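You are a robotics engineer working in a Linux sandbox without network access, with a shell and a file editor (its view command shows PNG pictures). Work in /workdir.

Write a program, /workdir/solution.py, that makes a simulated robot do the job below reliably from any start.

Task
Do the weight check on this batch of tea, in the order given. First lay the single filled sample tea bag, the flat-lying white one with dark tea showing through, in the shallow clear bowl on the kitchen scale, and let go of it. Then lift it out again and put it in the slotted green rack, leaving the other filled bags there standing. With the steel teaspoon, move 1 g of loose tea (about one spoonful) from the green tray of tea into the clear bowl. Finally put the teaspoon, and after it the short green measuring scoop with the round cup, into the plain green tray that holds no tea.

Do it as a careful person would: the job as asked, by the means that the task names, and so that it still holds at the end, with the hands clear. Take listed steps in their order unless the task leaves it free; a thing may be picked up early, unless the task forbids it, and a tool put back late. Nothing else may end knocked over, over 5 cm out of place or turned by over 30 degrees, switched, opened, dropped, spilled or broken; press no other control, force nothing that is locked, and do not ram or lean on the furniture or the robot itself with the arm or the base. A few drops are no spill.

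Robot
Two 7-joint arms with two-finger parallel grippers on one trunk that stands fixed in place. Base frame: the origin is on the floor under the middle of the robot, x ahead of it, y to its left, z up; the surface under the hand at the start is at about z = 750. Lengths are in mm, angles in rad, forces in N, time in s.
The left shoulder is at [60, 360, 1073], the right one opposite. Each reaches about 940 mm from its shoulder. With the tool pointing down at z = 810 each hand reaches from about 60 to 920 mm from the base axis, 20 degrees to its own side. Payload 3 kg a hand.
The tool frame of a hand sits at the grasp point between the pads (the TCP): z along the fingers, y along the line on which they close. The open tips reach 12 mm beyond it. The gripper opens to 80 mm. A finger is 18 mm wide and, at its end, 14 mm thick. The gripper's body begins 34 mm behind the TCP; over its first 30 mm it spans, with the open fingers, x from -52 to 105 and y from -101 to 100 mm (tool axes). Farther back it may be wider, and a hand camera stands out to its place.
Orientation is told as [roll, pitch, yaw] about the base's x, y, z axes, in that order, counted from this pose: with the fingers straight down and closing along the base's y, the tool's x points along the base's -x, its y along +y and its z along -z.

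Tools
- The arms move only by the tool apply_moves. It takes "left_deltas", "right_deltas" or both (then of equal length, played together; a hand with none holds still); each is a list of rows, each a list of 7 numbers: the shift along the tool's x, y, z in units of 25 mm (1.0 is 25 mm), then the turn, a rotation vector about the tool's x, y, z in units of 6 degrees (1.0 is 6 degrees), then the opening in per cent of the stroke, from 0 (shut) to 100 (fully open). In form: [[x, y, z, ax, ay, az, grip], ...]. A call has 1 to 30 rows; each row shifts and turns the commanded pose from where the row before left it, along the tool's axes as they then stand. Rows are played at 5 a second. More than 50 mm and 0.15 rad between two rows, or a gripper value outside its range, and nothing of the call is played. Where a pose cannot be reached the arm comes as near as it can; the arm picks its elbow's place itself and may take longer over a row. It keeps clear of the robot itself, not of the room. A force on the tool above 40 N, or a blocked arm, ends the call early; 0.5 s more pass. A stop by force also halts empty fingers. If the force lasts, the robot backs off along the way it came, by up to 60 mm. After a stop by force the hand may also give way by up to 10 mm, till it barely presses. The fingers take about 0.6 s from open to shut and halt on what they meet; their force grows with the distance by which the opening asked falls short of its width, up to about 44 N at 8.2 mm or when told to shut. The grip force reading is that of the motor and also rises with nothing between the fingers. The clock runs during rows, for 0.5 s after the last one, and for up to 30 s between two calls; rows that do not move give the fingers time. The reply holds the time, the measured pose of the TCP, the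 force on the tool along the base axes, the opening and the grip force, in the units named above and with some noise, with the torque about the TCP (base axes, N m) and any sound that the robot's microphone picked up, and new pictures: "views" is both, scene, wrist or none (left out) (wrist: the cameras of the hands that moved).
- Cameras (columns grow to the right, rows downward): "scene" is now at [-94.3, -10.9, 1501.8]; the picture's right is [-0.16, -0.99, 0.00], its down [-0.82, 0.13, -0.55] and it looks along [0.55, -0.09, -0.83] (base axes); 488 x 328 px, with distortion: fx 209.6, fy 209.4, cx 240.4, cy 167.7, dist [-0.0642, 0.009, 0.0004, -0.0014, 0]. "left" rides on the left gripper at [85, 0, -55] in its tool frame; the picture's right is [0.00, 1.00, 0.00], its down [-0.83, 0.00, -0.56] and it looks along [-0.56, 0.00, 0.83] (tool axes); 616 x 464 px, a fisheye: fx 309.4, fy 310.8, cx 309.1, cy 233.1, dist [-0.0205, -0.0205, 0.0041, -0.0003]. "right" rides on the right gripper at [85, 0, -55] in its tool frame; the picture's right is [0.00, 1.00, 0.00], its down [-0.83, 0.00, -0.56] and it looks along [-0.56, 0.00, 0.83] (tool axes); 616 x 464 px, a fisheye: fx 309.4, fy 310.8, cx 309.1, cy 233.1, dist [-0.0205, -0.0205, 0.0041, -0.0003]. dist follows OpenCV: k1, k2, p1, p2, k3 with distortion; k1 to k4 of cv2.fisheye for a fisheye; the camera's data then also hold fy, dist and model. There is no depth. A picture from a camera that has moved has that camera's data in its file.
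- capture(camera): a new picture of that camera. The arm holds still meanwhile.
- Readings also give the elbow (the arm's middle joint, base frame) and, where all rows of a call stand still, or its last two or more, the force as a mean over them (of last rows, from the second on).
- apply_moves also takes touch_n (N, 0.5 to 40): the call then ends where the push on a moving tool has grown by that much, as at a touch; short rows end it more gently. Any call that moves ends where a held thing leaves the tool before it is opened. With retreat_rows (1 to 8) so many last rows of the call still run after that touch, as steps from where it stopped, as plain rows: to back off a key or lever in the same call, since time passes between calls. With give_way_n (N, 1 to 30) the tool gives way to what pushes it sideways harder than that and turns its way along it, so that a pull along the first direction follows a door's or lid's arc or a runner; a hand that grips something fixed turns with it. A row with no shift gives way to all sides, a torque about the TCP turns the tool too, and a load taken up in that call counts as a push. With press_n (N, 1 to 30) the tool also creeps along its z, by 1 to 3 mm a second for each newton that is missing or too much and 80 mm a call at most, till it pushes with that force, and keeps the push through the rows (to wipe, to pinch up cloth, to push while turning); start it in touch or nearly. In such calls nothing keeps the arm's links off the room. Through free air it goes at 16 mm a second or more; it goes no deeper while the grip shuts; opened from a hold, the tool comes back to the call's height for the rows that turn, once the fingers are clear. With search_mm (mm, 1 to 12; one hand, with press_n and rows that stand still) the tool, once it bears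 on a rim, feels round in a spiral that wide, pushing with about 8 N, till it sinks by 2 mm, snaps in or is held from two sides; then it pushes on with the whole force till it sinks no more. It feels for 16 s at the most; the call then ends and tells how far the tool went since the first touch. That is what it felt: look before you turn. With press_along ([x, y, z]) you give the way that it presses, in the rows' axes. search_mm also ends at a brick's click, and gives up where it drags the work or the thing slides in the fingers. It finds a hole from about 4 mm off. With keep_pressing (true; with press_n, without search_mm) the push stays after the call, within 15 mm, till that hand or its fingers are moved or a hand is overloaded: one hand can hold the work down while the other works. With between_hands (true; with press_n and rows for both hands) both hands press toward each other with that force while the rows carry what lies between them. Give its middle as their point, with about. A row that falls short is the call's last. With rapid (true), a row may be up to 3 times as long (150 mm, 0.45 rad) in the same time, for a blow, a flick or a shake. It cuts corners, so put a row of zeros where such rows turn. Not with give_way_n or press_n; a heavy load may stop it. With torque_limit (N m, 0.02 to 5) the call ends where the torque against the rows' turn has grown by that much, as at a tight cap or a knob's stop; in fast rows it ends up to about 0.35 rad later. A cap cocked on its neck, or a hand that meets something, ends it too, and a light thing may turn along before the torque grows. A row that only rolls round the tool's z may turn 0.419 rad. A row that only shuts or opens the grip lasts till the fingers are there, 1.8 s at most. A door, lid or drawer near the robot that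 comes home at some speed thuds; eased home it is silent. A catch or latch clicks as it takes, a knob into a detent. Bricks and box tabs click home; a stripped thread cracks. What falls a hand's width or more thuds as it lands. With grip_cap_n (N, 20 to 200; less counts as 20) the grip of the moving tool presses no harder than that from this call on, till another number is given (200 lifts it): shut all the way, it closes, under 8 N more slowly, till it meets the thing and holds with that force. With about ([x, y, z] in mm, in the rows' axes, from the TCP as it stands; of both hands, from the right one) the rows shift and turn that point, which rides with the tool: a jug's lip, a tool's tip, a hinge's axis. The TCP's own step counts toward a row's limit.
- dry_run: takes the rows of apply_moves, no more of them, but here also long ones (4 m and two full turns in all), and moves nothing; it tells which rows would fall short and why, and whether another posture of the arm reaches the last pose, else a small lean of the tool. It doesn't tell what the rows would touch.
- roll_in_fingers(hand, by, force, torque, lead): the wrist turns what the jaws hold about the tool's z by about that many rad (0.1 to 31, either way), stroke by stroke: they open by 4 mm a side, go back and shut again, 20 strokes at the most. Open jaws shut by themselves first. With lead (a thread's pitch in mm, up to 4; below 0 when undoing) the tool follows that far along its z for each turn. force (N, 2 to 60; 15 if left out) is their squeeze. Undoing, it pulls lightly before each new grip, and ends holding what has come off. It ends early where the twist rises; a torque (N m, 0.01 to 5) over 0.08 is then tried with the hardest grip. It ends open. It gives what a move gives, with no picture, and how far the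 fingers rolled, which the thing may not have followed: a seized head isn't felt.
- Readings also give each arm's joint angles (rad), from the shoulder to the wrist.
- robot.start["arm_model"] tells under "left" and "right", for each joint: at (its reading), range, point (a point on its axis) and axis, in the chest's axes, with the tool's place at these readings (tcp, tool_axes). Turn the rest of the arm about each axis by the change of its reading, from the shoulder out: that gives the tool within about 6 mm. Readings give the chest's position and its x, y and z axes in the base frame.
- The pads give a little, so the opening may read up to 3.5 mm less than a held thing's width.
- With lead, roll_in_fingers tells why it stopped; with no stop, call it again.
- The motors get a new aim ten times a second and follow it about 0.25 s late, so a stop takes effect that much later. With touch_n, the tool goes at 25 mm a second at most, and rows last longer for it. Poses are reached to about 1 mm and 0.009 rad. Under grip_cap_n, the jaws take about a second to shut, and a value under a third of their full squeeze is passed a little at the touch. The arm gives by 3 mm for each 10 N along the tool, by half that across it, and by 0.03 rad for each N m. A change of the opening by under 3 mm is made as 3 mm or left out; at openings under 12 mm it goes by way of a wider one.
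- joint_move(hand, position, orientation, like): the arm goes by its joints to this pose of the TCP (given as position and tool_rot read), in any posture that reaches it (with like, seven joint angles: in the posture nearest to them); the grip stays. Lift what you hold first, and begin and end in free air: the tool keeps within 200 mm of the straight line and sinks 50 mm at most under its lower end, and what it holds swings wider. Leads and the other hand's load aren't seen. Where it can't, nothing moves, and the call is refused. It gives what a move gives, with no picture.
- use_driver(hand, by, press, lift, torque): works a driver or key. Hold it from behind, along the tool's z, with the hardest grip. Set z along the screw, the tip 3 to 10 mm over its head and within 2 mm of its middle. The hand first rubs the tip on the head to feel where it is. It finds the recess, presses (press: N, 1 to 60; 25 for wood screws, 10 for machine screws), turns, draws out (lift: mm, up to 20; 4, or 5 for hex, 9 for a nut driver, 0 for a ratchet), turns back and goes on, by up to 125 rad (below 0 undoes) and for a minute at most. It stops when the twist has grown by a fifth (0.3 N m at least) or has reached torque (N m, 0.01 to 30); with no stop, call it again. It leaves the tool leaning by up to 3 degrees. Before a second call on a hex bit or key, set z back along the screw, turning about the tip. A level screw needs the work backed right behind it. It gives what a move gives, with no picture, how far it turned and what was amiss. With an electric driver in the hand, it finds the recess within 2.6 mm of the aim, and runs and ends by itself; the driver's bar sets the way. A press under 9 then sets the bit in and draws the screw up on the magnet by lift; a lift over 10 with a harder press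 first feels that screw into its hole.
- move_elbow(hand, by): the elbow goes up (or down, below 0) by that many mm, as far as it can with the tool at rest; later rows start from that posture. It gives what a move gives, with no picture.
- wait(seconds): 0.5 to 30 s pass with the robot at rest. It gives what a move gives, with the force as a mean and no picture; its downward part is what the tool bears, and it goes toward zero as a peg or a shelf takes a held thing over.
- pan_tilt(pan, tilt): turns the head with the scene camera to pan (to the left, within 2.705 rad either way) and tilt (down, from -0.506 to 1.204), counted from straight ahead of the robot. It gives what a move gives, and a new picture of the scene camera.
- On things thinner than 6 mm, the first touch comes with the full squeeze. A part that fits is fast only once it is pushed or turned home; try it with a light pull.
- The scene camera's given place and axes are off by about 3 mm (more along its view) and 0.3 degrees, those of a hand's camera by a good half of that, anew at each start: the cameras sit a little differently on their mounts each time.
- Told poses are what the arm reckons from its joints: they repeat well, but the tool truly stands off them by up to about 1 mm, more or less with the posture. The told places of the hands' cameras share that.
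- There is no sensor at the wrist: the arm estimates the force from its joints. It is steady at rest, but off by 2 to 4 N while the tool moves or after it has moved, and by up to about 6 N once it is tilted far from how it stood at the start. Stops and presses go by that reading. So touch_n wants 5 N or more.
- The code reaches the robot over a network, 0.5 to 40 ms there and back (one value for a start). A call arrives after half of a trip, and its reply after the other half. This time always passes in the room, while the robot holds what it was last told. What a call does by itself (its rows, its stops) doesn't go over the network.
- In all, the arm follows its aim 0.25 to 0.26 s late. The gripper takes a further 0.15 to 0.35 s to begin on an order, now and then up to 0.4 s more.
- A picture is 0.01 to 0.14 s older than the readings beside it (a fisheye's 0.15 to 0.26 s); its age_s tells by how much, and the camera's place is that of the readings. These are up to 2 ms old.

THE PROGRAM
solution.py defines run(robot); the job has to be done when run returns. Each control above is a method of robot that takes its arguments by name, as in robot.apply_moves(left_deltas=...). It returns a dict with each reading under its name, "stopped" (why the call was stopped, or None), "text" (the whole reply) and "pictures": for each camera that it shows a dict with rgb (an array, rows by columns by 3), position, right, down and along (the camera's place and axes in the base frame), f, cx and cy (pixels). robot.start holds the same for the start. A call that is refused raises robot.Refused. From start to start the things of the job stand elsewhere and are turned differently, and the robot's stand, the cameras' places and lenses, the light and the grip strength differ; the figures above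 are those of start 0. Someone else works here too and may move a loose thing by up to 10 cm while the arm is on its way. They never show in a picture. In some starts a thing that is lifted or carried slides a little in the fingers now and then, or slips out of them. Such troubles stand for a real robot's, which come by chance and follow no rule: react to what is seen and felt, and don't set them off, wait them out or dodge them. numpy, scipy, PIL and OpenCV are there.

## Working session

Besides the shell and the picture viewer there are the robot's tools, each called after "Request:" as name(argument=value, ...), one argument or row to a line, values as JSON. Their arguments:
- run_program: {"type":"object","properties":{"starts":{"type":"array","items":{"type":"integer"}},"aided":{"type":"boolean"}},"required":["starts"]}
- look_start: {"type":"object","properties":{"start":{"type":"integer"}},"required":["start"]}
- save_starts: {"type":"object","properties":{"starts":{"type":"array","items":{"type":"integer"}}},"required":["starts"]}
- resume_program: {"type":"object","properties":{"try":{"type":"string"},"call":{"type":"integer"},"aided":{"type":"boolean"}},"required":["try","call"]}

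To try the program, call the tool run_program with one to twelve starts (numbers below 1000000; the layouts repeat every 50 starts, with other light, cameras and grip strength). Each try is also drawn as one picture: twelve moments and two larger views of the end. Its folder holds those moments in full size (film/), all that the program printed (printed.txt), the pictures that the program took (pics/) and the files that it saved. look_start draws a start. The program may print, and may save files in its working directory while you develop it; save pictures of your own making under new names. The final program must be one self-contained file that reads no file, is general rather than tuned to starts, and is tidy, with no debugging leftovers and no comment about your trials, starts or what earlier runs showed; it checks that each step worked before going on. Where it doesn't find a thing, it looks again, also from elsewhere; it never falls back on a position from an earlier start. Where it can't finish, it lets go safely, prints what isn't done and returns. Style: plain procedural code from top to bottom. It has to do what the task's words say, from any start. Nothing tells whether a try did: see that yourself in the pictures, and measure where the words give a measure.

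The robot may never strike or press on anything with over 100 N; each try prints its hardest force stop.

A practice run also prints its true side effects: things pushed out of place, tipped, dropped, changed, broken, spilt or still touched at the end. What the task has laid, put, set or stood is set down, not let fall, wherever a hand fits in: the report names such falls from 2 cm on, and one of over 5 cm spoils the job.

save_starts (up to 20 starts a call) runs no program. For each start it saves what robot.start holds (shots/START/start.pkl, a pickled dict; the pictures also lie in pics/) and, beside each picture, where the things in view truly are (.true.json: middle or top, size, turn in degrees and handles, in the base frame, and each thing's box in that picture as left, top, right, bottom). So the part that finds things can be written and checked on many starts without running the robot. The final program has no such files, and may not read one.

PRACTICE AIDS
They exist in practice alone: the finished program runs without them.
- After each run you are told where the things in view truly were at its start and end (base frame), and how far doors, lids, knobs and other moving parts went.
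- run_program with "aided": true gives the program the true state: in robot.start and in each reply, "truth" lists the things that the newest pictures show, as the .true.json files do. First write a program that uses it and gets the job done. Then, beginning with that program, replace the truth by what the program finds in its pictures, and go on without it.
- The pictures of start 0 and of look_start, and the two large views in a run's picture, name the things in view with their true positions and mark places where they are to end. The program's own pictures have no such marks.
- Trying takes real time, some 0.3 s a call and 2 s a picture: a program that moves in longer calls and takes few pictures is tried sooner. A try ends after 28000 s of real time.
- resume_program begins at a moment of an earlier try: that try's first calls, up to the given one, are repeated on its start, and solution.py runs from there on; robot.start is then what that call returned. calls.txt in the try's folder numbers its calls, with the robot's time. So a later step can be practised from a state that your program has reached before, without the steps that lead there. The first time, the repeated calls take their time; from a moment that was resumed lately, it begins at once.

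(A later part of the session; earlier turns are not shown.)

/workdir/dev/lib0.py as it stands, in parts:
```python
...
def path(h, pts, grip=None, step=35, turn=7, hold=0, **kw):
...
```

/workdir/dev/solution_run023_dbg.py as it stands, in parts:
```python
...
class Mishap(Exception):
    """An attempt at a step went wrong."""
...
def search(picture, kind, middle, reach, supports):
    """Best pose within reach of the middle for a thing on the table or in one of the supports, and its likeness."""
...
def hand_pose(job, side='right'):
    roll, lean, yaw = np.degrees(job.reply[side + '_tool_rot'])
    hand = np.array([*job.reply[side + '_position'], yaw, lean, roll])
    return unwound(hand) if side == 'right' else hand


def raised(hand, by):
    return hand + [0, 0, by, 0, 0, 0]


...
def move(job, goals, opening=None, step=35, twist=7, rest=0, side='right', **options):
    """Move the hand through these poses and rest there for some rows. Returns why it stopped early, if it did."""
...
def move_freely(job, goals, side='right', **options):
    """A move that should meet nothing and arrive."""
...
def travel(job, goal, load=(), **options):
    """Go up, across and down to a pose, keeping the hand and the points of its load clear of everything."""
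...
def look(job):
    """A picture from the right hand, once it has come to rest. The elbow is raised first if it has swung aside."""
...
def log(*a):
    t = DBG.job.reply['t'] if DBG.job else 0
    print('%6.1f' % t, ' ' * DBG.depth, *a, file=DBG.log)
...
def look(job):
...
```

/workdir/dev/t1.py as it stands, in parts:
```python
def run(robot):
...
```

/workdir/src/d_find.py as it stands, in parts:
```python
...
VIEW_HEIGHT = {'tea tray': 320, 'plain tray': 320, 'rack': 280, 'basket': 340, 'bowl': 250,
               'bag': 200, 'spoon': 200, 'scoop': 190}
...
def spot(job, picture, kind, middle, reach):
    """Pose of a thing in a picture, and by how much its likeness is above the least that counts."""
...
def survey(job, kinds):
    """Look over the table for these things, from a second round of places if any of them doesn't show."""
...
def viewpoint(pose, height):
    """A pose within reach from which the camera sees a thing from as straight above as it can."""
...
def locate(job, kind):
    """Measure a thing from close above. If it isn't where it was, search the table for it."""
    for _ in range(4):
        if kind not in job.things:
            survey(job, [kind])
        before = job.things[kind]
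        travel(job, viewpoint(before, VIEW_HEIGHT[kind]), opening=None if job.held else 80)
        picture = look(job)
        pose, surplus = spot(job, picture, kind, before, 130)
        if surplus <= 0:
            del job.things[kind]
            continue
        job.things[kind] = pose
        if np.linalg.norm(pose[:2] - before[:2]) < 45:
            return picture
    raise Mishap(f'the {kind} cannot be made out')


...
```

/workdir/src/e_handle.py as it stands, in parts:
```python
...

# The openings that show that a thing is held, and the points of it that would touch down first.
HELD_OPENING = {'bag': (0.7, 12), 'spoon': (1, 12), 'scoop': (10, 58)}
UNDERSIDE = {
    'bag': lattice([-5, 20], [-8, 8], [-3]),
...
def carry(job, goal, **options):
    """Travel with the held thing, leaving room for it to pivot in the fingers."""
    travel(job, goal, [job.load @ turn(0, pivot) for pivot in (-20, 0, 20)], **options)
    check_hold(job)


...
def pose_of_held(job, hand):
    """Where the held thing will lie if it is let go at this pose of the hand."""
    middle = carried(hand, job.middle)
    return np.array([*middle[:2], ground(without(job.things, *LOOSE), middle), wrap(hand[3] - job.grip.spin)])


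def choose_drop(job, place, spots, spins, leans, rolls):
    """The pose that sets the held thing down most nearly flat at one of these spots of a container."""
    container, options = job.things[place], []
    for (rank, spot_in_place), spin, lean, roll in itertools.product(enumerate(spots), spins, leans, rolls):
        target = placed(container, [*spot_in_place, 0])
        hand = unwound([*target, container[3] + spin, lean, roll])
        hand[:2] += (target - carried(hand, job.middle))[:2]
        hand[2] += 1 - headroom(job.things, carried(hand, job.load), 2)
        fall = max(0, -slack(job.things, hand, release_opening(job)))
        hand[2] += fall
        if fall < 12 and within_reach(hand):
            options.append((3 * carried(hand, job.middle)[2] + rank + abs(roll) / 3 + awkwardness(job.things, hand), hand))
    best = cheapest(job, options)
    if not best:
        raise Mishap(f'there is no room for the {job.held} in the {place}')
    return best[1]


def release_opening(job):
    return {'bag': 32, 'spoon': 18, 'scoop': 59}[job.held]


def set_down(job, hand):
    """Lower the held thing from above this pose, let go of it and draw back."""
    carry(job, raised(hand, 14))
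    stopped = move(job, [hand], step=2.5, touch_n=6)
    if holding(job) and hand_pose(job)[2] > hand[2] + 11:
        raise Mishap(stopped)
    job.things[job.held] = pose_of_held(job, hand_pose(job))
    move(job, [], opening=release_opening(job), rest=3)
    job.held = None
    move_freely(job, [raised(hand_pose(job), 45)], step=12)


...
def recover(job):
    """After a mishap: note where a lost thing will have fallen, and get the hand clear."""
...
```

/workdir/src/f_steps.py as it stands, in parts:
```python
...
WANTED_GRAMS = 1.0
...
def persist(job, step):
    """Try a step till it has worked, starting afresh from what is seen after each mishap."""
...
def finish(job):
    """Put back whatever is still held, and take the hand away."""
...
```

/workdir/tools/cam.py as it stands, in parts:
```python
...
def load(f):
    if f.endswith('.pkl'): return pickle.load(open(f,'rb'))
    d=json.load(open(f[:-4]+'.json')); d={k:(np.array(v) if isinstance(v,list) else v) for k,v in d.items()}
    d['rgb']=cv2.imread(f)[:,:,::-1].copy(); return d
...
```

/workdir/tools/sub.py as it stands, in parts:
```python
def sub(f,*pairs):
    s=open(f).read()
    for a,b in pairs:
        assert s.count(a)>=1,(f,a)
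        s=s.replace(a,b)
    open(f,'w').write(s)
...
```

```bash
cd /workdir; cat src/f_steps.py
```

```text
# ---------------------------------------------------------------- the tea bag

def put_in_bowl(job):
    """Lay the held bag in the bowl, turned so that there is room to take it again the way the rack needs it."""
    def can_be_taken(yaw):
        pose = np.array([*job.things['bowl'][:2], ground(job.things, job.things['bowl'][:3]), yaw])
        return any(fits(job.things, hand_for(pose, grip), grip.opening) for grip in BAG_GRIPS_FOR_RACK[:12])

    good = {yaw for yaw in range(0, 360, 15) if can_be_taken(yaw)}
    yaws = [yaw for yaw in good if {(yaw - 15) % 360, (yaw + 15) % 360} <= good] or range(0, 360, 15)
    put_in(job, 'bowl', [(0, 0)], [job.grip.spin + yaw for yaw in yaws], (job.grip.lean,))


def lay_bag_in_bowl(job):
    if not job.held:
        locate(job, 'bag')
        if lies_in(job, 'bag', 'bowl'):
            return
        pick_up(job, 'bag', BAG_GRIPS)
    put_in_bowl(job)


def put_bag_in_rack(job):
    """The bag is laid crosswise on the strip of floor in front of the standing bags."""
    if not job.held:
        locate(job, 'rack')
        locate(job, 'bag')
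        if lies_in(job, 'bag', 'rack'):
            return
        pick_up(job, 'bag', BAG_GRIPS_FOR_RACK if choose_grip(job, 'bag', BAG_GRIPS_FOR_RACK) else BAG_GRIPS)
    if abs(wrap(job.grip.spin)) != 90:
        put_in_bowl(job)
        pick_up(job, 'bag', BAG_GRIPS_FOR_RACK)
    put_in(job, 'rack', [(0, -45), (0, -57), (0, -20)], (0,), (-10, -14, -18), (0, 5, 10))


# ---------------------------------------------------------------- the teaspoon

SPOON_TIP = np.array([70.0, 0.0, 7.5])


def shift_spoon(job, picture):
    """Take the spoon by its neck and lay it where there is room for the proper grip, its bowl far from the table's edge."""
    table = cv2.morphologyEx(picture['maps']['red'], cv2.MORPH_CLOSE, np.ones((55, 55)))
    pick_up(job, 'spoon', SPOON_NECK_GRIPS)
    start, footprint = pose_of_held(job, job.source), trace(oblong(150, 44, 0), 8)[0]
    steps = [np.array([x, y, 0, yaw]) for x, y, yaw in lattice(range(-120, 121, 15), range(-150, 151, 30), range(-90, 91, 15))]
    poses = [np.array([*(start + step)[:2], TABLE, start[3] + step[3]]) for step in steps]
    for pose in sorted(poses, key=lambda pose: np.linalg.norm((pose - start) * [1, 1, 0, 0.4]) - 2 * placed(pose, [30, 0, 0])[0]):
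        points, hand, working = placed(pose, footprint), hand_for(pose, job.grip), hand_for(pose, SPOON_GRIP)
        if (sample(picture, table, points).min() > 0 and ground(job.things, points, 6).max() == TABLE
                and fits(job.things, hand, 20) and abs(hand[3] - job.source[3]) < 100
                and fits(job.things, working, 44) and headroom(job.things, carried(working, HAND), 18) > 3
                and all(fits(job.things, hand_for(pose, grip), grip.opening) for grip, in SPOON_GRIPS.values())
                and abs(working[3] - easy_yaw(working)) < 160):
            return set_down(job, hand)
    raise Mishap('there is no free place for the spoon')


def take_spoon(job, side):
    """Pick the spoon up by its handle, with the camera over its bowl and the hand rolled to this side."""
    picture = locate(job, 'spoon')
    if not choose_grip(job, 'spoon', SPOON_GRIPS[side]):
        shift_spoon(job, picture)
        locate(job, 'spoon')
        side = 0
    pick_up(job, 'spoon', SPOON_GRIPS[side])
    job.grip, job.tip, job.droop = SPOON_GRIP, in_tool(SPOON_GRIP, SPOON_TIP), 0.0


def spoon_hand(job, tip, yaw, tilt):
    """The hand's pose that has the spoon's tip at this place, the spoon pointing along yaw and tilted tip down."""
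    angles = [yaw + 180, job.grip.lean + job.droop - tilt, 0]
    return unwound([*(tip - axes(*angles) @ job.tip), *angles])


def measure_spoon(job):
    """See over the bare table how far the empty spoon has slid, drooped and rolled in the fingers."""
    tray = job.things['tea tray']
    _, rim, weights = edge('red', SPOON_OUTLINE[np.r_[-13:0, 0:12]], 1, (0.4, 1, 1.8), (0.4, 1, 1.8))

    def slipped(slip, points):
        slide, droop, roll, swing, aside = slip
        pivot, rotation = np.array([-15, 0, 7]), turn(0, droop - 8) @ turn(swing, 0, roll) @ turn(0, 8)
        return in_tool(job.grip, (points + [slide, 0, 0] - pivot) @ rotation.T + pivot + [0, aside, 0])

    for beside in (0, 70, -50):
        carry(job, spoon_hand(job, placed(tray, [-190, beside, 85]), tray[3], 0))
        picture, hand = look(job), hand_pose(job)

        def misfit(slip):
            return weights @ sample(picture, picture['maps']['red'], carried(hand, slipped(slip, rim)))

        def settled(roll):
            rough = min(itertools.product(range(-24, 25, 2), range(-12, 41, 4), [roll], [-roll / 8], [0]), key=misfit)
            simplex = rough + np.vstack([np.zeros(5), np.diag([1, 2, 5, 1, 1])])
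            return minimize(misfit, rough, method='Nelder-Mead', options={'initial_simplex': simplex, 'xatol': 0.1})

        best = min(map(settled, (-16, 0, 16)), key=lambda result: result.fun)
        if best.fun < -0.7:
            job.tip, job.droop = slipped(best.x, SPOON_TIP), best.x[1]
            job.middle, job.load = slipped(best.x, np.zeros(3)), slipped(best.x, UNDERSIDE['spoon'])
            return best.x[:3] + [0, 0, 2.5]
    return None


def put_spoon_back(job):
    """Lay the spoon where it was taken from, allowing for how it has slid in the fingers."""
    hand = job.source + [0, 0, 0, 0, np.clip(job.droop, -10, 15), 0]
    hand[:2] += (job.origin - pose_of_held(job, hand))[:2]
    set_down(job, raised(hand, 1) if fits(job.things, raised(hand, 5), 18) else job.source)


def hold_spoon(job):
    """Have the spoon sit well in the fingers; lay it down and take it anew if it doesn't.

    Its flat handle is held by the edges and tips over if it is held askew; the fingers then close on its thin side.
    So a spoon that lies rolled to one side is taken with the hand rolled the same way.
    """
    side = 0
    for _ in range(5):
        if job.held and job.grip is not SPOON_GRIP:
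            set_down(job, job.source)
        if not job.held:
            take_spoon(job, side)
        slip = measure_spoon(job) if job.reply['right_opening'] > 3.8 else None
        if slip is not None and np.all(np.abs(slip) < [6.5, 10, 13.5]):
            return
        side = 0 if slip is None else int(np.clip(round(job.source[5] / 6 - slip[2] / 20), -1, 1))
        put_spoon_back(job)
    raise Mishap('the spoon does not sit well in the fingers')


# ---------------------------------------------------------------- the loose tea

# The leaves fall in small clumps. One of them shades about 40 square mm of the bowl and weighs about 0.084 g.
GRAMS_PER_AREA = 0.084 / 40
WANTED_GRAMS = 1.0
ENOUGH_GRAMS = 0.8
# Heights of the spoon's tip over the table. They leave room for the spoon to droop.
CARRY_HEIGHT = 130
POUR_HEIGHT = 80
STEEPEST = 62


def shaded_area(picture, bowl):
    """Area of the bowl that the leaves cover, counted by the light they take away, so that blur doesn't matter."""
    steps = np.arange(-76, 76.1, 0.5)
    points = lattice(steps, steps, [0]).reshape(len(steps), len(steps), 3)
    radius = np.hypot(points[..., 0], points[..., 1])
    points[..., 2] = np.interp(radius, [45, 60, 70, 79], [37, 44, 55, 70])
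    light = sample(picture, picture['rgb'].mean(axis=2).astype(np.float32), points + bowl[:3])
    blank = cv2.medianBlur(cv2.morphologyEx(light, cv2.MORPH_CLOSE, np.ones((61, 61))).astype(np.uint8), 21)
    _, blobs = cv2.connectedComponents(((light < 0.75 * blank) & (radius < 72)).astype(np.uint8))
    leaves = np.isin(blobs, blobs[(light < 0.5 * blank) & (blobs > 0)])
    leaves = cv2.dilate(leaves.astype(np.uint8), np.ones((7, 7))) > 0
    bare = (~leaves & (radius < 72)).astype(np.float32)
    blank = cv2.GaussianBlur(light * bare, (0, 0), 10)[leaves] / (cv2.GaussianBlur(bare, (0, 0), 10)[leaves] + 1e-9)
    return np.sum(1 - (light[leaves] / blank) ** 2.2) / 4


def weigh_by_eye(job):
    """Grams of tea in the bowl. The spoon stays over the tea tray meanwhile."""
    tray, bowl = job.things['tea tray'], job.things['bowl']
    x, y, _ = (bowl[:3] - tray[:3]) @ turn(tray[3])
    carry(job, spoon_hand(job, placed(tray, [np.clip(x + 25, -80, 80), np.sign(y) * 50, CARRY_HEIGHT]), tray[3], -8), step=25)
    picture = look(job)
    follow(job, picture, 'bowl')
    bowl, score = sharpen(picture, 'bowl', job.things['bowl'])
    if score < 0.4:
        locate(job, 'bowl')
        raise Mishap('the bowl was not where it had been')
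    return GRAMS_PER_AREA * shaded_area(picture, bowl)


def dig(job, lane, reach):
    """Push the spoon from the middle of the tray into the far heap, this far, and lift it out level."""
    tray = job.things['tea tray']

    def at(along, height, tilt):
        return spoon_hand(job, placed(tray, [along, lane, height]), tray[3], tilt)

    carry(job, at(33, 100, 0))
    job.digs, job.laden = job.digs + 1, True
    move_freely(job, [at(33, 57, 20)])
    move_freely(job, [at(33, 21, 20)], step=12)
    move_freely(job, [at(reach, 20.5, 12), at(reach + 3, 52, 0), at(reach, 90, -8)], step=8, twist=3)
    move_freely(job, [at(reach - 40, CARRY_HEIGHT, -8)], step=22)
    check_hold(job)


def pour(job, place, spot_in_place, yaw, tilt):
    """Tilt the spoon this far with its tip over a spot of a container, and level it again."""
    def at(height, tip_tilt):
        return spoon_hand(job, placed(job.things[place], [*spot_in_place, height]), yaw, tip_tilt)

    carry(job, at(CARRY_HEIGHT, -8), step=25)
    move_freely(job, [at(POUR_HEIGHT + 10, 14), at(POUR_HEIGHT, tilt)], step=15, twist=5, rest=2)
    move_freely(job, [at(POUR_HEIGHT + 10, 14), at(CARRY_HEIGHT, -8)], step=20)
    check_hold(job)


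def empty_spoon(job):
    """Tip what is left on the spoon back into the tea tray."""
    tray = job.things['tea tray']
    for yaw, along in itertools.product(range(0, -181, -30), (-30, -55)):
        hand = spoon_hand(job, placed(tray, [along, 0, POUR_HEIGHT]), tray[3] + yaw, 68)
        if fits(job.things, hand, 6) and reachable(job, hand):
            pour(job, 'tea tray', (along, 0), tray[3] + yaw, 68)
            job.laden = False
            return
    raise Mishap('the spoon cannot be tipped over the tea tray')


def trickle(job, grams):
    """Tilt the spoon over the bowl, a little more steeply each time, till there is enough or the spoon is empty.

    The handle tapers, so the opening tells when the spoon has slid too far in the fingers to go on.
    """
    tilt, snug = 12, job.reply['right_opening']
    for spot_in_bowl in itertools.cycle([(-5, -16), (-5, 14), (-20, 0)]):
        if grams >= ENOUGH_GRAMS or tilt >= STEEPEST or abs(job.reply['right_opening'] - snug) > 0.7:
            return grams
        tilt = min(STEEPEST, tilt + max(2.5, 6 * (WANTED_GRAMS - grams)) + 6 * (tilt < 30))
        pour(job, 'bowl', spot_in_bowl, job.things['tea tray'][3], tilt)
        grams = weigh_by_eye(job)


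def dose_tea(job):
    if not job.held:
        locate(job, 'tea tray')
        locate(job, 'plain tray')
    elif job.laden:
        empty_spoon(job)
    hold_spoon(job)
    grams = weigh_by_eye(job)
    while grams < ENOUGH_GRAMS:
        if job.digs == 15:
            raise Mishap('the spoon brings up too little tea')
        lane = (0, -30, 30)[job.digs % 3]
        dig(job, lane, min(98, (81 if grams < WANTED_GRAMS / 2 else 75) - (4 if lane else 0) + 8 * (job.digs // 3)))
        grams = trickle(job, grams)
        empty_spoon(job)
        hold_spoon(job)
    print(f'tea in the bowl: about {grams:.2f} g')


# ---------------------------------------------------------------- tidying up

def stow_spoon(job):
    if not job.held:
        locate(job, 'spoon')
        if lies_in(job, 'spoon', 'plain tray'):
            return
        hold_spoon(job)
    put_in(job, 'plain tray', [(x, -28) for x in range(30, -41, -10)], (180,), np.arange(-16, 21, 2) + job.droop)


def stow_scoop(job):
    if not job.held:
        locate(job, 'plain tray')
        locate(job, 'scoop')
        pick_up(job, 'scoop', SCOOP_GRIPS)
    put_in(job, 'plain tray', [(-86, 0), (-76, 0), (-66, 0)], SCOOP_SPINS, job.grip.lean + np.array([0, -5, 5, -10, 10]))


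# ---------------------------------------------------------------- the job

def take_stock(job):
    move_freely(job, [[400, 480, 1080, 0, 0, 0]], side='left')
    survey(job, CONTAINERS + LOOSE)
    calibrate_camera(job)


def persist(job, step):
    """Try a step till it has worked, starting afresh from what is seen after each mishap."""
    for _ in range(6):
        try:
            step(job)
            return True
        except (Mishap, job.robot.Refused) as mishap:
            print(f'{step.__name__}: {mishap}')
            recover(job)
    return False


def finish(job):
    """Put back whatever is still held, and take the hand away."""
    try:
        if job.held:
            set_down(job, job.source)
        travel(job, [450, -300, 1030, 0, 0, 0], opening=80)
    except (Mishap, job.robot.Refused) as mishap:
        print(f'finish: {mishap}')


def run(robot):
    job = SimpleNamespace(robot=robot, reply=robot.start, opening={'left': 80, 'right': 80}, camera_shift=np.zeros(3),
                          things={}, held=None, digs=0, laden=False)
    steps = [(take_stock, 'find the things'),
             (lay_bag_in_bowl, 'lay the sample bag in the bowl'),
             (put_bag_in_rack, 'put the sample bag in the rack'),
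             (dose_tea, 'spoon 1 g of tea into the bowl'),
             (stow_spoon, 'put the teaspoon in the plain tray'),
             (stow_scoop, 'put the scoop in the plain tray')]
    while steps and persist(job, steps[0][0]):
        steps.pop(0)
    finish(job)
    print('not done: ' + '; '.join(text for _, text in steps) if steps else 'done')
```

```bash
cd /workdir; cat tools/build.sh; cat dev/dbg.py; ls; ls runs 2>/dev/null | tail -5
```

```text
#!/bin/bash
# build.sh [dbg] [extra files]
cd /workdir; cat src/[a-f]_*.py > solution.py
if [ "$1" = dbg ]; then shift; cat dev/dbg.py "$@" >> solution.py; fi
python3 -m py_compile solution.py && wc -l solution.py


# ---- debugging wrapper (dev only)
import pickle, sys, functools
np.set_printoptions(precision=1, suppress=True, linewidth=200)
DBG = SimpleNamespace(n=0, truth=None, job=None, log=open('log.txt', 'w', buffering=1), depth=0)
NAME={'tea tray':'tea tray','plain tray':'bright green tray','rack':'slotted rack','basket':'pink basket','bowl':'weighing bowl','bag':'sample tea bag','spoon':'teaspoon','scoop':'measuring scoop'}
def log(*a):
    t = DBG.job.reply['t'] if DBG.job else 0
    print('%6.1f' % t, ' ' * DBG.depth, *a, file=DBG.log)
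def truepose(k):
    for t in DBG.truth or []:
        if t['name']==NAME[k]:
            c=np.array([*t['centre'],t.get('yaw',0)],float)
            if k in('tea tray','plain tray','rack','basket','bowl'): c[3]+=90
            if k=='bag': c[3]-=90
            if k=='rack': c[0]-=163
            if k=='scoop': c[:3]=placed(c,[-11.7,0,0])
            return c, t.get('tilt')
def look(job):
    DBG.job = job
    if abs(job.reply['right_joint angles'][2]) > 0.45:
        job.reply = job.robot.move_elbow(hand='right', by=200)
    move(job, [], rest=1)
    r = job.robot.capture(camera='right'); picture = r['pictures']['right']
    DBG.n += 1; DBG.truth = r.get('truth')
    f = sys._getframe(1)
    picture = shifted_camera(picture, job.camera_shift)
    d = dict(picture); d['truth'] = DBG.truth; d['last'] = {k: v for k, v in job.reply.items() if k not in ('pictures', 'truth')}; d['side'] = 'right'
    d['things'] = dict(job.things); d['hand'] = hand_pose(job); d['shift'] = job.camera_shift
    pickle.dump(d, open(f'p{DBG.n:03d}_{f.f_code.co_name}.pkl', 'wb'))
    picture['maps'] = colour_maps(picture, job.reply['right_opening'])
    return picture
def fmt(v):
    if isinstance(v, SimpleNamespace): return 'job' if hasattr(v, 'robot') else 'grip(%s spin %s lean %s roll %s)' % (v.offset, v.spin, v.lean, v.roll)
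    if isinstance(v, dict): return 'pic'
    if callable(v): return v.__name__
    if isinstance(v, list) and v and isinstance(v[0], SimpleNamespace): return '..'
    if isinstance(v, str) and v.startswith('stopped'): return v[:70]
    if isinstance(v, (list, range)) and len(v) > 4 or isinstance(v, np.ndarray) and v.size > 6: return '..'
    if isinstance(v, float): return '%.2f' % v
    if isinstance(v, tuple): return '(' + ' '.join(fmt(x) for x in v) + ')'
    return str(v)
def traced(name, after=None):
    fn = globals()[name]
    @functools.wraps(fn)
    def w(job, *a, **k):
        DBG.job = job; DBG.depth += 1
        try: r = fn(job, *a, **k)
        except Exception as e:
            DBG.depth -= 1; log(name, *map(fmt, a), '!!', repr(e)[:200]); raise
        DBG.depth -= 1
        extra = after(job, r, *a) if after else ''
        if extra is not None: log(name, *map(fmt, a), '->', fmt(r), extra)
        return r
    globals()[name] = w
def _spot(job, r, pic, kind, middle, reach):
    if reach > 200: return None
    t = truepose(kind)
    if not t: return 'p%d' % DBG.n
    e = r[0] - t[0]; e[3] = wrap(e[3]); return 'p%d err %s tilt %s' % (DBG.n, e[[0, 1, 3]], t[1])
def _state(job, r, *a): return 'hand %s open %.1f f %.0f elbow %s' % (hand_pose(job), job.reply['right_opening'], job.reply['right_finger_force'], np.array(job.reply['right_elbow']).round())
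def _meas(job, r, *a):
    t = truepose('spoon'); h = hand_pose(job)
    if not t or r is None: return 'p%d' % DBG.n
    return 'p%d truetilt %s mytilt %.1f open %.1f' % (DBG.n, t[1], 20 + r[1] - h[4], job.reply['right_opening'])
def _move(job, r, goals, *a):
    return None if not r else 'hand %s F %s open %.1f' % (hand_pose(job), job.reply['right_force'], job.reply['right_opening'])
traced('spot', _spot); traced('move', _move); traced('follow', lambda j, r, *a: 'p%d' % DBG.n if r else None)
traced('survey', lambda j, r, *a: str({k: v.round().tolist() for k, v in j.things.items()}))
traced('calibrate_camera', lambda j, r: 'shift %s bowl err %s' % (j.camera_shift, truepose('bowl') and (j.things['bowl'] - truepose('bowl')[0])[:2]))
for n in ('pick_up', 'set_down', 'recover', 'approach'): traced(n, _state)
traced('measure_spoon', _meas); traced('weigh_by_eye', lambda j, r: 'clumps %.1f p%d' % (r / GRAMS_PER_AREA / 40, DBG.n))
for n in ('choose_grip', 'choose_drop', 'dig', 'pour', 'shift_spoon', 'persist'): traced(n)
__pycache__
dev
log.txt
pics
runs
shots
solution.py
src
start0
tools
view
023_start14
023_start16
023_start17
023_start18
023_start19
```

```bash
cd /workdir; cat tools/lg.py; for d in runs/01[5-9]_* runs/02*_*; do [ -f $d/log.txt ] && echo -n "$(basename $d): " && python3 - $d <<'E'
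import re,sys
out=[]
for l in open(sys.argv[1]+'/log.txt'):
    m=re.search(r'pour bowl .* ([\d.]+) ->',l)
    if m: out.append('%d°'%float(m.group(1)))
    m=re.search(r'clumps ([\d.]+)',l)
    if m: out[-1:]=[(out[-1]+':' if out else '')+'%.0f'%float(m.group(1))]
    if re.search(r' dig ',l): out.append('|')
print(' '.join(out))
E
done
```

```text
# compact log: lg.py dir [regex to keep]
import sys,re
keep=sys.argv[2] if len(sys.argv)>2 else 'dig|measure|!!|recover|set_down|pick_up|follow|shift_spoon|calib|force on the tool passed|blocked|spot pic spoon.* 130'
for d in sys.argv[1].split(','):
    print('==',d); cur=[];tilt=None
    for l in open(f'runs/{d}/log.txt'):
        m=re.search(r'pour bowl \(.*\) \S+ (\S+) ->',l)
        if m: tilt=float(m[1]); continue
        m=re.search(r'clumps (\S+)',l)
        if m: cur.append(('%.0f:'%tilt if tilt else '')+m[1]); tilt=None; continue
        if re.search(keep,l):
            if cur: print('         ',' '.join(cur)); cur=[]
            l=re.sub(r' elbow \[.*','',l.rstrip()); l=re.sub(r'\s+',' ',l).replace('-> None ','').replace('[ ','[')
            if 'spot pic' in l: l=re.sub(r'pic (\w+( \w+)?) \[.*?\]',r'\1',l)
            print(l[:170])
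    if cur: print('         ',' '.join(cur))
015_start12: 0 | 24°:1 35°:4 39°:5 42°:5 45°:5 49°:6 51°:10
015_start15: 0 | 24°:5 33°:7 36°:7 38°:7 41°:7 43°:7 46°:7 48°:7 51°:8 54°:11
015_start2: 0 | 24°:1 35°:2 40°:2 45°:2 50°:3 55°:3 60°:6 62°:6 | 21°:7 29°:8 38°:8 40°:8 43°:8 45°:8 48°:8 50°:13
015_start3: 0 | 24°:1 35°:1 41°:1 46°:5 50°:5 53°:5 56°:10
015_start5: 
015_start7: 0 | 24°:1 35°:1 41°:1 46°:3 51°:8 53°:7 56°:8 58°:7 61°:8 62°:8 | 20°:9 29°:9 37°:9 40°:9 42°:11
016_start12: 
017_start12: 
018_start12: 
018_start18: 
018_start5: 
019_start1: 0 | 24°:1 35°:2 40°:6 43°:6 46°:6 49°:6 52°:6 55°:6 58°:6 61°:9 62°:12
019_start10: 0 | 24°:4 34°:4 38°:4 42°:9 44°:9 47°:9 49°:9 52°:9 54°:9 57°:10
019_start12: 0 | 24°:0 36°:0 42°:1 47°:1 53°:6 56°:10
019_start4: 0 | 24°:0 36°:0 42°:4 46°:4 50°:4 54°:4 58°:4 62°:8 | 20°:8 29°:8 37°:9 40°:9 42°:8 45°:8 47°:8 50°:8 52°:9 55°:8 57°:8 60°:8 62°:8 | 20°:11
019_start5: 0 | 24°:0 36°:2 40°:5 44°:13
019_start6: 0 | 24°:2 34°:2 39°:2 44°:2 49°:2 54°:3 58°:6 61°:8 62°:8 | 20°:8 29°:10
019_start8: 0 | 24°:1 35°:2 40°:2 45°:2 51°:4 55°:4 59°:4 62°:11
019_start9: 0 | 24°:1 35°:1 41°:3 45°:3 50°:3 54°:4 58°:4 62°:6 | 20°:9 29°:8 37°:9 40°:9 42°:8 45°:9 47°:11
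020_start10: 
021_start10: 
022_start1: 
022_start10: 
022_start6: 
023_start0: 0 | 24°:1 35°:2 40°:2 46°:2 51°:3 55°:6 58°:9 60°:9 62°:9 | 20°:11
023_start10: 0 | 24°:3 34°:4 38°:4 42°:4 47°:4 51°:4 55°:5 59°:5 62°:5 | 21°:6 30°:8 33°:8 35°:8 38°:9 40°:9 43°:10
023_start11: 0 | 24°:1 35°:1 41°:1 46°:1 52°:1 57°:1 62°:1 | 23°:1 35°:2 40°:2 45°:2 50°:2 55°:4 58°:7 61°:7 62°:7 | 20°:7 29°:7 37°:7 40°:7 42°:7 45°:8 47°:8 50°:8 52°:8 55°:8 57°:8 60°:10
023_start12: 0 | 24°:0 36°:3 40°:3 44°:10
023_start13: 0 | 24°:0 36°:2 40°:4 45°:7 | 20°:7 29°:7 37°:9 40°:9 42°:9 45°:8 47°:10
023_start14: 0 | 24°:3 34°:5 37°:5 41°:5 44°:7 47°:11
023_start16: 0 | 24°:0 36°:0 42°:1 47°:2 52°:6 55°:6 58°:5 62°:6 | 21°:6 30°:5 33°:6 36°:6 40°:5 43°:5 46°:6 49°:10
023_start17: 0 | 24°:0 36°:3 40°:6 43°:6 46°:6 49°:7 52°:7 55°:10
023_start18: 0 | 24°:1 35°:4 39°:4 43°:7 46°:9 48°:9 51°:9 53°:9 56°:9 58°:9 61°:9 62°:10 | 20°:10
023_start19: 0 | 24°:5 33°:5 36°:5 40°:5 43°:5 47°:5 50°:5 53°:8 56°:8 58°:8 61°:13
```

```bash
cd /workdir; cat > tools/mv.py <<'E'
# mv.py dirs : jumps of true positions between pictures while the thing is not near the hand
import sys,glob,pickle,numpy as np,os
for d in sys.argv[1:]:
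    last={};out=[]
    for f in sorted(glob.glob(d+'/p*.pkl')):
        p=pickle.load(open(f,'rb'))
        for t in p.get('truth') or []:
            c=np.array(t['centre'],float); n=t['name']
            if n not in last: last[n]=[c,0]
            if np.linalg.norm(c-last[n][0])>6:
                if last[n][1]<1: out.append('%s %s %s'%(os.path.basename(f)[:12],n,(c-last[n][0]).round()))
                last[n][1]+=1
            last[n][0]=c
    print(os.path.basename(d),' | '.join(out))
E
python3 tools/mv.py runs/015_* runs/019_* runs/023_*
```

```text
015_start12 p001_survey. empty tea bag [-1. -7. -3.] | p002_survey. bag bundle [25.  0.  0.] | p003_survey. filled tea bag [20.  1.  0.] | p010_put_in. sample tea bag [ 138. -383.  115.] | p032_locate. teaspoon [-15.   1.   0.] | p059_locate. measuring scoop [ 55. 157.   0.]
015_start15 p001_survey. empty tea bag [89. -9. 39.] | p002_survey. bag bundle [25.  0.  0.] | p003_survey. filled tea bag [17. -1.  2.] | p010_put_in. sample tea bag [ 141. -374.  112.] | p021_measure teaspoon [ 7. 34. 78.] | p039_put_in. measuring scoop [191. 391.  71.]
015_start2 p001_survey. empty tea bag [-1. -6. -3.] | p002_survey. bag bundle [25. -1.  0.] | p003_survey. filled tea bag [20.  0.  0.] | p010_put_in. sample tea bag [ 140. -373.  109.] | p021_measure teaspoon [ -9. -41.  77.]
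015_start3 p001_survey. empty tea bag [-89.   9. -39.] | p002_survey. bag bundle [25.  0.  0.] | p003_survey. filled tea bag [-17.   0.   0.] | p010_put_in. sample tea bag [ 140. -372.  112.] | p021_measure teaspoon [  6. -67.  78.]
015_start5 p001_survey. empty tea bag [-1. -7. -3.] | p002_survey. bag bundle [25.  0.  0.] | p003_survey. filled tea bag [20.  1.  0.] | p010_put_in. sample tea bag [ 143. -375.  110.] | p026_locate. teaspoon [-33.   0.   0.]
015_start7 p001_survey. empty tea bag [-89.   9. -39.] | p002_survey. bag bundle [25.  0.  0.] | p003_survey. filled tea bag [-17.   0.   0.] | p010_put_in. sample tea bag [ 134. -382.  111.] | p023_locate. teaspoon [-44.  -1.   0.] | p058_put_in. measuring scoop [170. 370.  76.]
019_start1 p001_survey. empty tea bag [  0. -11.  -1.] | p002_survey. bag bundle [25. -1.  0.] | p003_survey. filled tea bag [20.  0.  0.] | p010_put_in. sample tea bag [ 145. -371.  110.] | p021_measure teaspoon [-10.   8.  78.] | p040_put_in. measuring scoop [184. 291.  77.]
019_start10 p001_survey. empty tea bag [-89.   9. -39.] | p002_survey. bag bundle [25. -1.  0.] | p003_survey. filled tea bag [-17.   0.   0.] | p010_put_in. sample tea bag [ 142. -374.  111.] | p021_measure teaspoon [19. -9. 77.] | p039_put_in. measuring scoop [183. 427.  75.]
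019_start12 p001_survey. empty tea bag [-1. -7. -3.] | p002_survey. bag bundle [25.  0.  0.] | p003_survey. filled tea bag [20.  1.  0.] | p010_put_in. sample tea bag [ 136. -383.  113.] | p021_locate. teaspoon [-16.  -1.   0.] | p046_locate. measuring scoop [35. 92. 17.]
019_start4 p001_survey. empty tea bag [89. -9. 39.] | p002_survey. bag bundle [25.  0.  0.] | p003_survey. filled tea bag [17. -1.  2.] | p010_put_in. sample tea bag [ 140. -374.  113.] | p021_measure teaspoon [-16. -71.  78.] | p056_put_in. measuring scoop [188. 356.  73.]
019_start5 p001_survey. empty tea bag [-1. -7. -3.] | p002_survey. bag bundle [25.  0.  0.] | p003_survey. filled tea bag [20.  1.  0.] | p010_put_in. sample tea bag [ 142. -375.  112.] | p021_locate. teaspoon [17. -1.  0.] | p038_put_in. measuring scoop [181. 416.  76.]
019_start6 p001_survey. empty tea bag [-89.   9. -39.] | p002_survey. bag bundle [25. -1.  0.] | p003_survey. filled tea bag [-17.   1.  -2.] | p010_put_in. sample tea bag [ 134. -384.  110.] | p021_measure teaspoon [ 20. -65.  78.] | p044_put_in. measuring scoop [187. 295.  73.]
019_start8 p001_survey. empty tea bag [-89.   9. -39.] | p002_survey. bag bundle [25. -1.  0.] | p003_survey. filled tea bag [-17.   1.  -2.] | p010_put_in. sample tea bag [ 136. -380.  113.] | p021_locate. teaspoon [15. -1.  0.] | p039_put_in. measuring scoop [179. 416.  75.]
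019_start9 p001_survey. empty tea bag [-89.   9. -39.] | p002_survey. bag bundle [25. -1.  0.] | p003_survey. filled tea bag [-17.   1.  -2.] | p010_put_in. sample tea bag [ 136. -380.  112.] | p021_measure teaspoon [ 29. -80.  81.] | p048_put_in. measuring scoop [186. 267.  75.]
023_start0 p001_survey. empty tea bag [-89.   9. -39.] | p002_survey. bag bundle [25.  0.  0.] | p003_survey. filled tea bag [-17.   1.  -2.] | p010_put_in. sample tea bag [ 134. -382.  110.] | p021_measure teaspoon [20. 29. 78.] | p043_put_in. measuring scoop [174. 321.  73.]
023_start10 p001_survey. empty tea bag [-89.   9. -39.] | p001_survey. bag bundle [25. -1.  0.] | p003_survey. filled tea bag [-17.   0.   0.] | p010_put_in. sample tea bag [ 142. -376.  110.] | p021_measure teaspoon [20. -9. 78.] | p046_put_in. measuring scoop [177. 450.  76.]
023_start11 p001_survey. empty tea bag [-89.   9. -39.] | p002_survey. bag bundle [25. -1.  0.] | p003_survey. filled tea bag [-17.   0.   0.] | p010_put_in. sample tea bag [ 139. -375.  109.] | p021_measure teaspoon [-15. -79.  79.] | p062_put_in. measuring scoop [183. 341.  73.]
023_start12 p001_survey. empty tea bag [-1. -7. -3.] | p002_survey. bag bundle [25.  0.  0.] | p003_survey. filled tea bag [20.  1.  0.] | p010_put_in. sample tea bag [ 135. -385.  112.] | p021_locate. teaspoon [-4.  7.  0.] | p064_put_in. measuring scoop [163. 520.  75.]
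023_start13 p001_survey. empty tea bag [-1. -6. -3.] | p002_survey. bag bundle [25. -1.  0.] | p003_survey. filled tea bag [20.  0.  0.] | p010_put_in. sample tea bag [ 140. -376.  109.] | p021_locate. teaspoon [-2. 20.  0.] | p053_put_in. measuring scoop [179. 415.  75.]
023_start14 p001_survey. empty tea bag [-89.   9. -39.] | p001_survey. bag bundle [25.  0.  0.] | p003_survey. filled tea bag [-17.   0.   0.] | p010_put_in. sample tea bag [ 138. -376.  109.] | p023_measure teaspoon [ -7. -75.  78.] | p043_put_in. measuring scoop [162. 286.  72.]
023_start16 p001_survey. empty tea bag [-89.   9. -39.] | p002_survey. bag bundle [25.  0.  0.] | p003_survey. filled tea bag [-17.   0.   0.] | p010_put_in. sample tea bag [ 141. -374.  108.] | p021_measure teaspoon [-6. -3. 78.] | p046_put_in. measuring scoop [179. 370.  74.]
023_start17 p001_survey. empty tea bag [-89.   9. -39.] | p002_survey. bag bundle [25.  0.  0.] | p003_survey. filled tea bag [-17.   1.  -2.] | p010_put_in. sample tea bag [ 137. -382.  109.] | p021_measure teaspoon [-13.  72.  79.] | p037_put_in. measuring scoop [198. 536.  75.]
023_start18 p001_survey. empty tea bag [-90.  13. -41.] | p002_survey. bag bundle [25.  0.  0.] | p003_survey. filled tea bag [-17.   0.   0.] | p010_put_in. sample tea bag [ 141. -375.  110.] | p021_locate. teaspoon [27. 58.  0.] | p045_put_in. measuring scoop [180. 503.  74.]
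023_start19 p001_survey. empty tea bag [-1. -6. -3.] | p002_survey. bag bundle [25. -1.  0.] | p003_survey. filled tea bag [20.  0.  0.] | p010_put_in. sample tea bag [ 138. -373.  111.] | p021_measure teaspoon [ -2. -24.  78.] | p040_put_in. measuring scoop [195. 319.  74.]
```

```bash
cd /workdir; cat tools/sub.py; cat > /tmp/e1.py <<'E'
import sys; sys.path.insert(0,'tools')
from sub import *
sub('src/d_find.py','''        if kind not in job.things:
            survey(job, [kind])
        before = job.things[kind]
        travel(job, viewpoint(before, VIEW_HEIGHT[kind]), opening=None if job.held else 80)
        picture = look(job)
        pose, surplus = spot(job, picture, kind, before, 130)
        if surplus <= 0:
            del job.things[kind]
            continue
''','''        before = job.things[kind]
        travel(job, viewpoint(before, VIEW_HEIGHT[kind]), opening=None if job.held else 80)
        picture = look(job)
        pose, surplus = spot(job, picture, kind, before, 130)
        if surplus <= 0:
            survey(job, [kind])
            continue
''')
sub('src/f_steps.py','''WANTED_GRAMS = 1.0
ENOUGH_GRAMS = 0.8
''','''WANTED_GRAMS = 1.0
# Pouring stops at the first of these amounts; a further spoonful is only fetched below the second.
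ENOUGH_GRAMS = 0.87
LEAST_GRAMS = 0.8
''')
sub('src/f_steps.py','''    while grams < ENOUGH_GRAMS:
        if job.digs''','''    while grams < LEAST_GRAMS:
        if job.digs''')
sub('src/f_steps.py','''max(2.5, 6 * (WANTED_GRAMS - grams))''','''max(2, 6 * (WANTED_GRAMS - grams))''')
s=open('src/f_steps.py').read()
a=s.index('def persist'); b=s.index('def run(robot)')
s=s[:a]+'''def persist(job, step):
    """Try a step till it has worked, starting afresh from what is seen after each mishap."""
    for attempt in range(12):
        try:
            if attempt:
                recover(job)
            step(job)
            return True
        except (Mishap, job.robot.Refused) as mishap:
            print(f'{step.__name__}: {mishap}')
    return False


def withdraw(job):
    """Lower whatever is still held to where it was taken from, let go of it, and take the hand away."""
    if job.held:
        carry(job, raised(job.source, 40))
        move(job, [job.source], step=2.5, touch_n=6)
        let_go(job)
    travel(job, [450, -300, 1030, 0, 0, 0], opening=80)


'''+s[b:]
s=s.replace('    finish(job)\n','    persist(job, withdraw)\n')
open('src/f_steps.py','w').write(s)
sub('src/e_handle.py','''def release_opening(job):
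    return {'bag': 32, 'spoon': 18, 'scoop': 59}[job.held]


def set_down(job, hand):
    """Lower the held thing from above this pose, let go of it and draw back."""
''','''def let_go(job):
    job.things[job.held] = pose_of_held(job, hand_pose(job))
    move(job, [], opening=RELEASE_OPENING[job.held], rest=3)
    job.held = None
    move_freely(job, [raised(hand_pose(job), 45)], step=12)


def set_down(job, hand):
    """Lower the held thing from above this pose, let go of it and draw back."""
''')
sub('src/e_handle.py','''        raise Mishap(stopped)
    job.things[job.held] = pose_of_held(job, hand_pose(job))
    move(job, [], opening=release_opening(job), rest=3)
    job.held = None
    move_freely(job, [raised(hand_pose(job), 45)], step=12)
''','''        raise Mishap(stopped)
    let_go(job)
''')
sub('src/e_handle.py','hand, release_opening(job)))','hand, RELEASE_OPENING[job.held]))')
sub('src/e_handle.py','''# The openings that show that a thing is held, and the points of it that would touch down first.
HELD_OPENING = {'bag': (0.7, 12), 'spoon': (1, 12), 'scoop': (10, 58)}
''','''# The openings that show that a thing is held, the one that frees it, and the points of it that touch down first.
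HELD_OPENING = {'bag': (0.7, 12), 'spoon': (1, 12), 'scoop': (10, 58)}
RELEASE_OPENING = {'bag': 32, 'spoon': 18, 'scoop': 59}
''')
E
python3 /tmp/e1.py; tools/build.sh dbg; cat dev/t1.py | head -30
```

```text
def sub(f,*pairs):
    s=open(f).read()
    for a,b in pairs:
        assert s.count(a)>=1,(f,a)
        s=s.replace(a,b)
    open(f,'w').write(s)
def cut(f,a,b,new):
    s=open(f).read(); i=s.index(a); j=s.index(b,i); open(f,'w').write(s[:i]+new+s[j:])
1103 solution.py

def run(robot):
    job = SimpleNamespace(robot=robot, reply=robot.start, opening={'left': 80, 'right': 80}, camera_shift=np.zeros(3), things={}, held=None, digs=0, laden=False)
    DBG.job = job
    persist(job, take_stock)
    x = job.things['rack'][0] - 70
    for roll in (55, 70, 60):
        locate(job, 'scoop'); t = truepose('scoop'); print('scoop', job.things['scoop'], t)
        if t[1] > 20: break
        pick_up(job, 'scoop', SCOOP_GRIPS)
        y = job.things['bowl'][1] + 60
        carry(job, np.array([x, y, 900, 0, 0, 0.]))
        move(job, [np.array([x, y, 890, 0, 0, roll])]); move(job, [np.array([x, y, 850, 0, 0, roll])], step=10)
        move(job, [], opening=80, rest=5); job.held = None; job.things['scoop'] = np.array([x, y, 750, 0.])
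        move(job, [raised(hand_pose(job), 80)])
    print(persist(job, stow_scoop))
    finish(job)Traceback (most recent call last):
  File "/tmp/e1.py", line 3, in <module>
    sub('src/d_find.py','''        if kind not in job.things:
    ~~~^^^^^^^^^^^^^^^^^^^^^^^^^^^^^^^^^^^^^^^^^^^^^^^^^^^^^^
                survey(job, [kind])
                ^^^^^^^^^^^^^^^^^^^
    ...<13 lines>...
                continue
                ^^^^^^^^
    ''')
    ^^^^
  File "/workdir/tools/sub.py", line 3, in sub
    for a,b in pairs:
        ^^^
ValueError: too many values to unpack (expected 2)
```

```bash
cd /workdir; sed -i 's/^from sub import \*$/from sub import sub as _s\ndef sub(f,a,b): _s(f,(a,b))/' /tmp/e1.py; python3 /tmp/e1.py; tools/build.sh dbg; grep -n "release_opening\|finish" solution.py
```

```text
1104 solution.py
```

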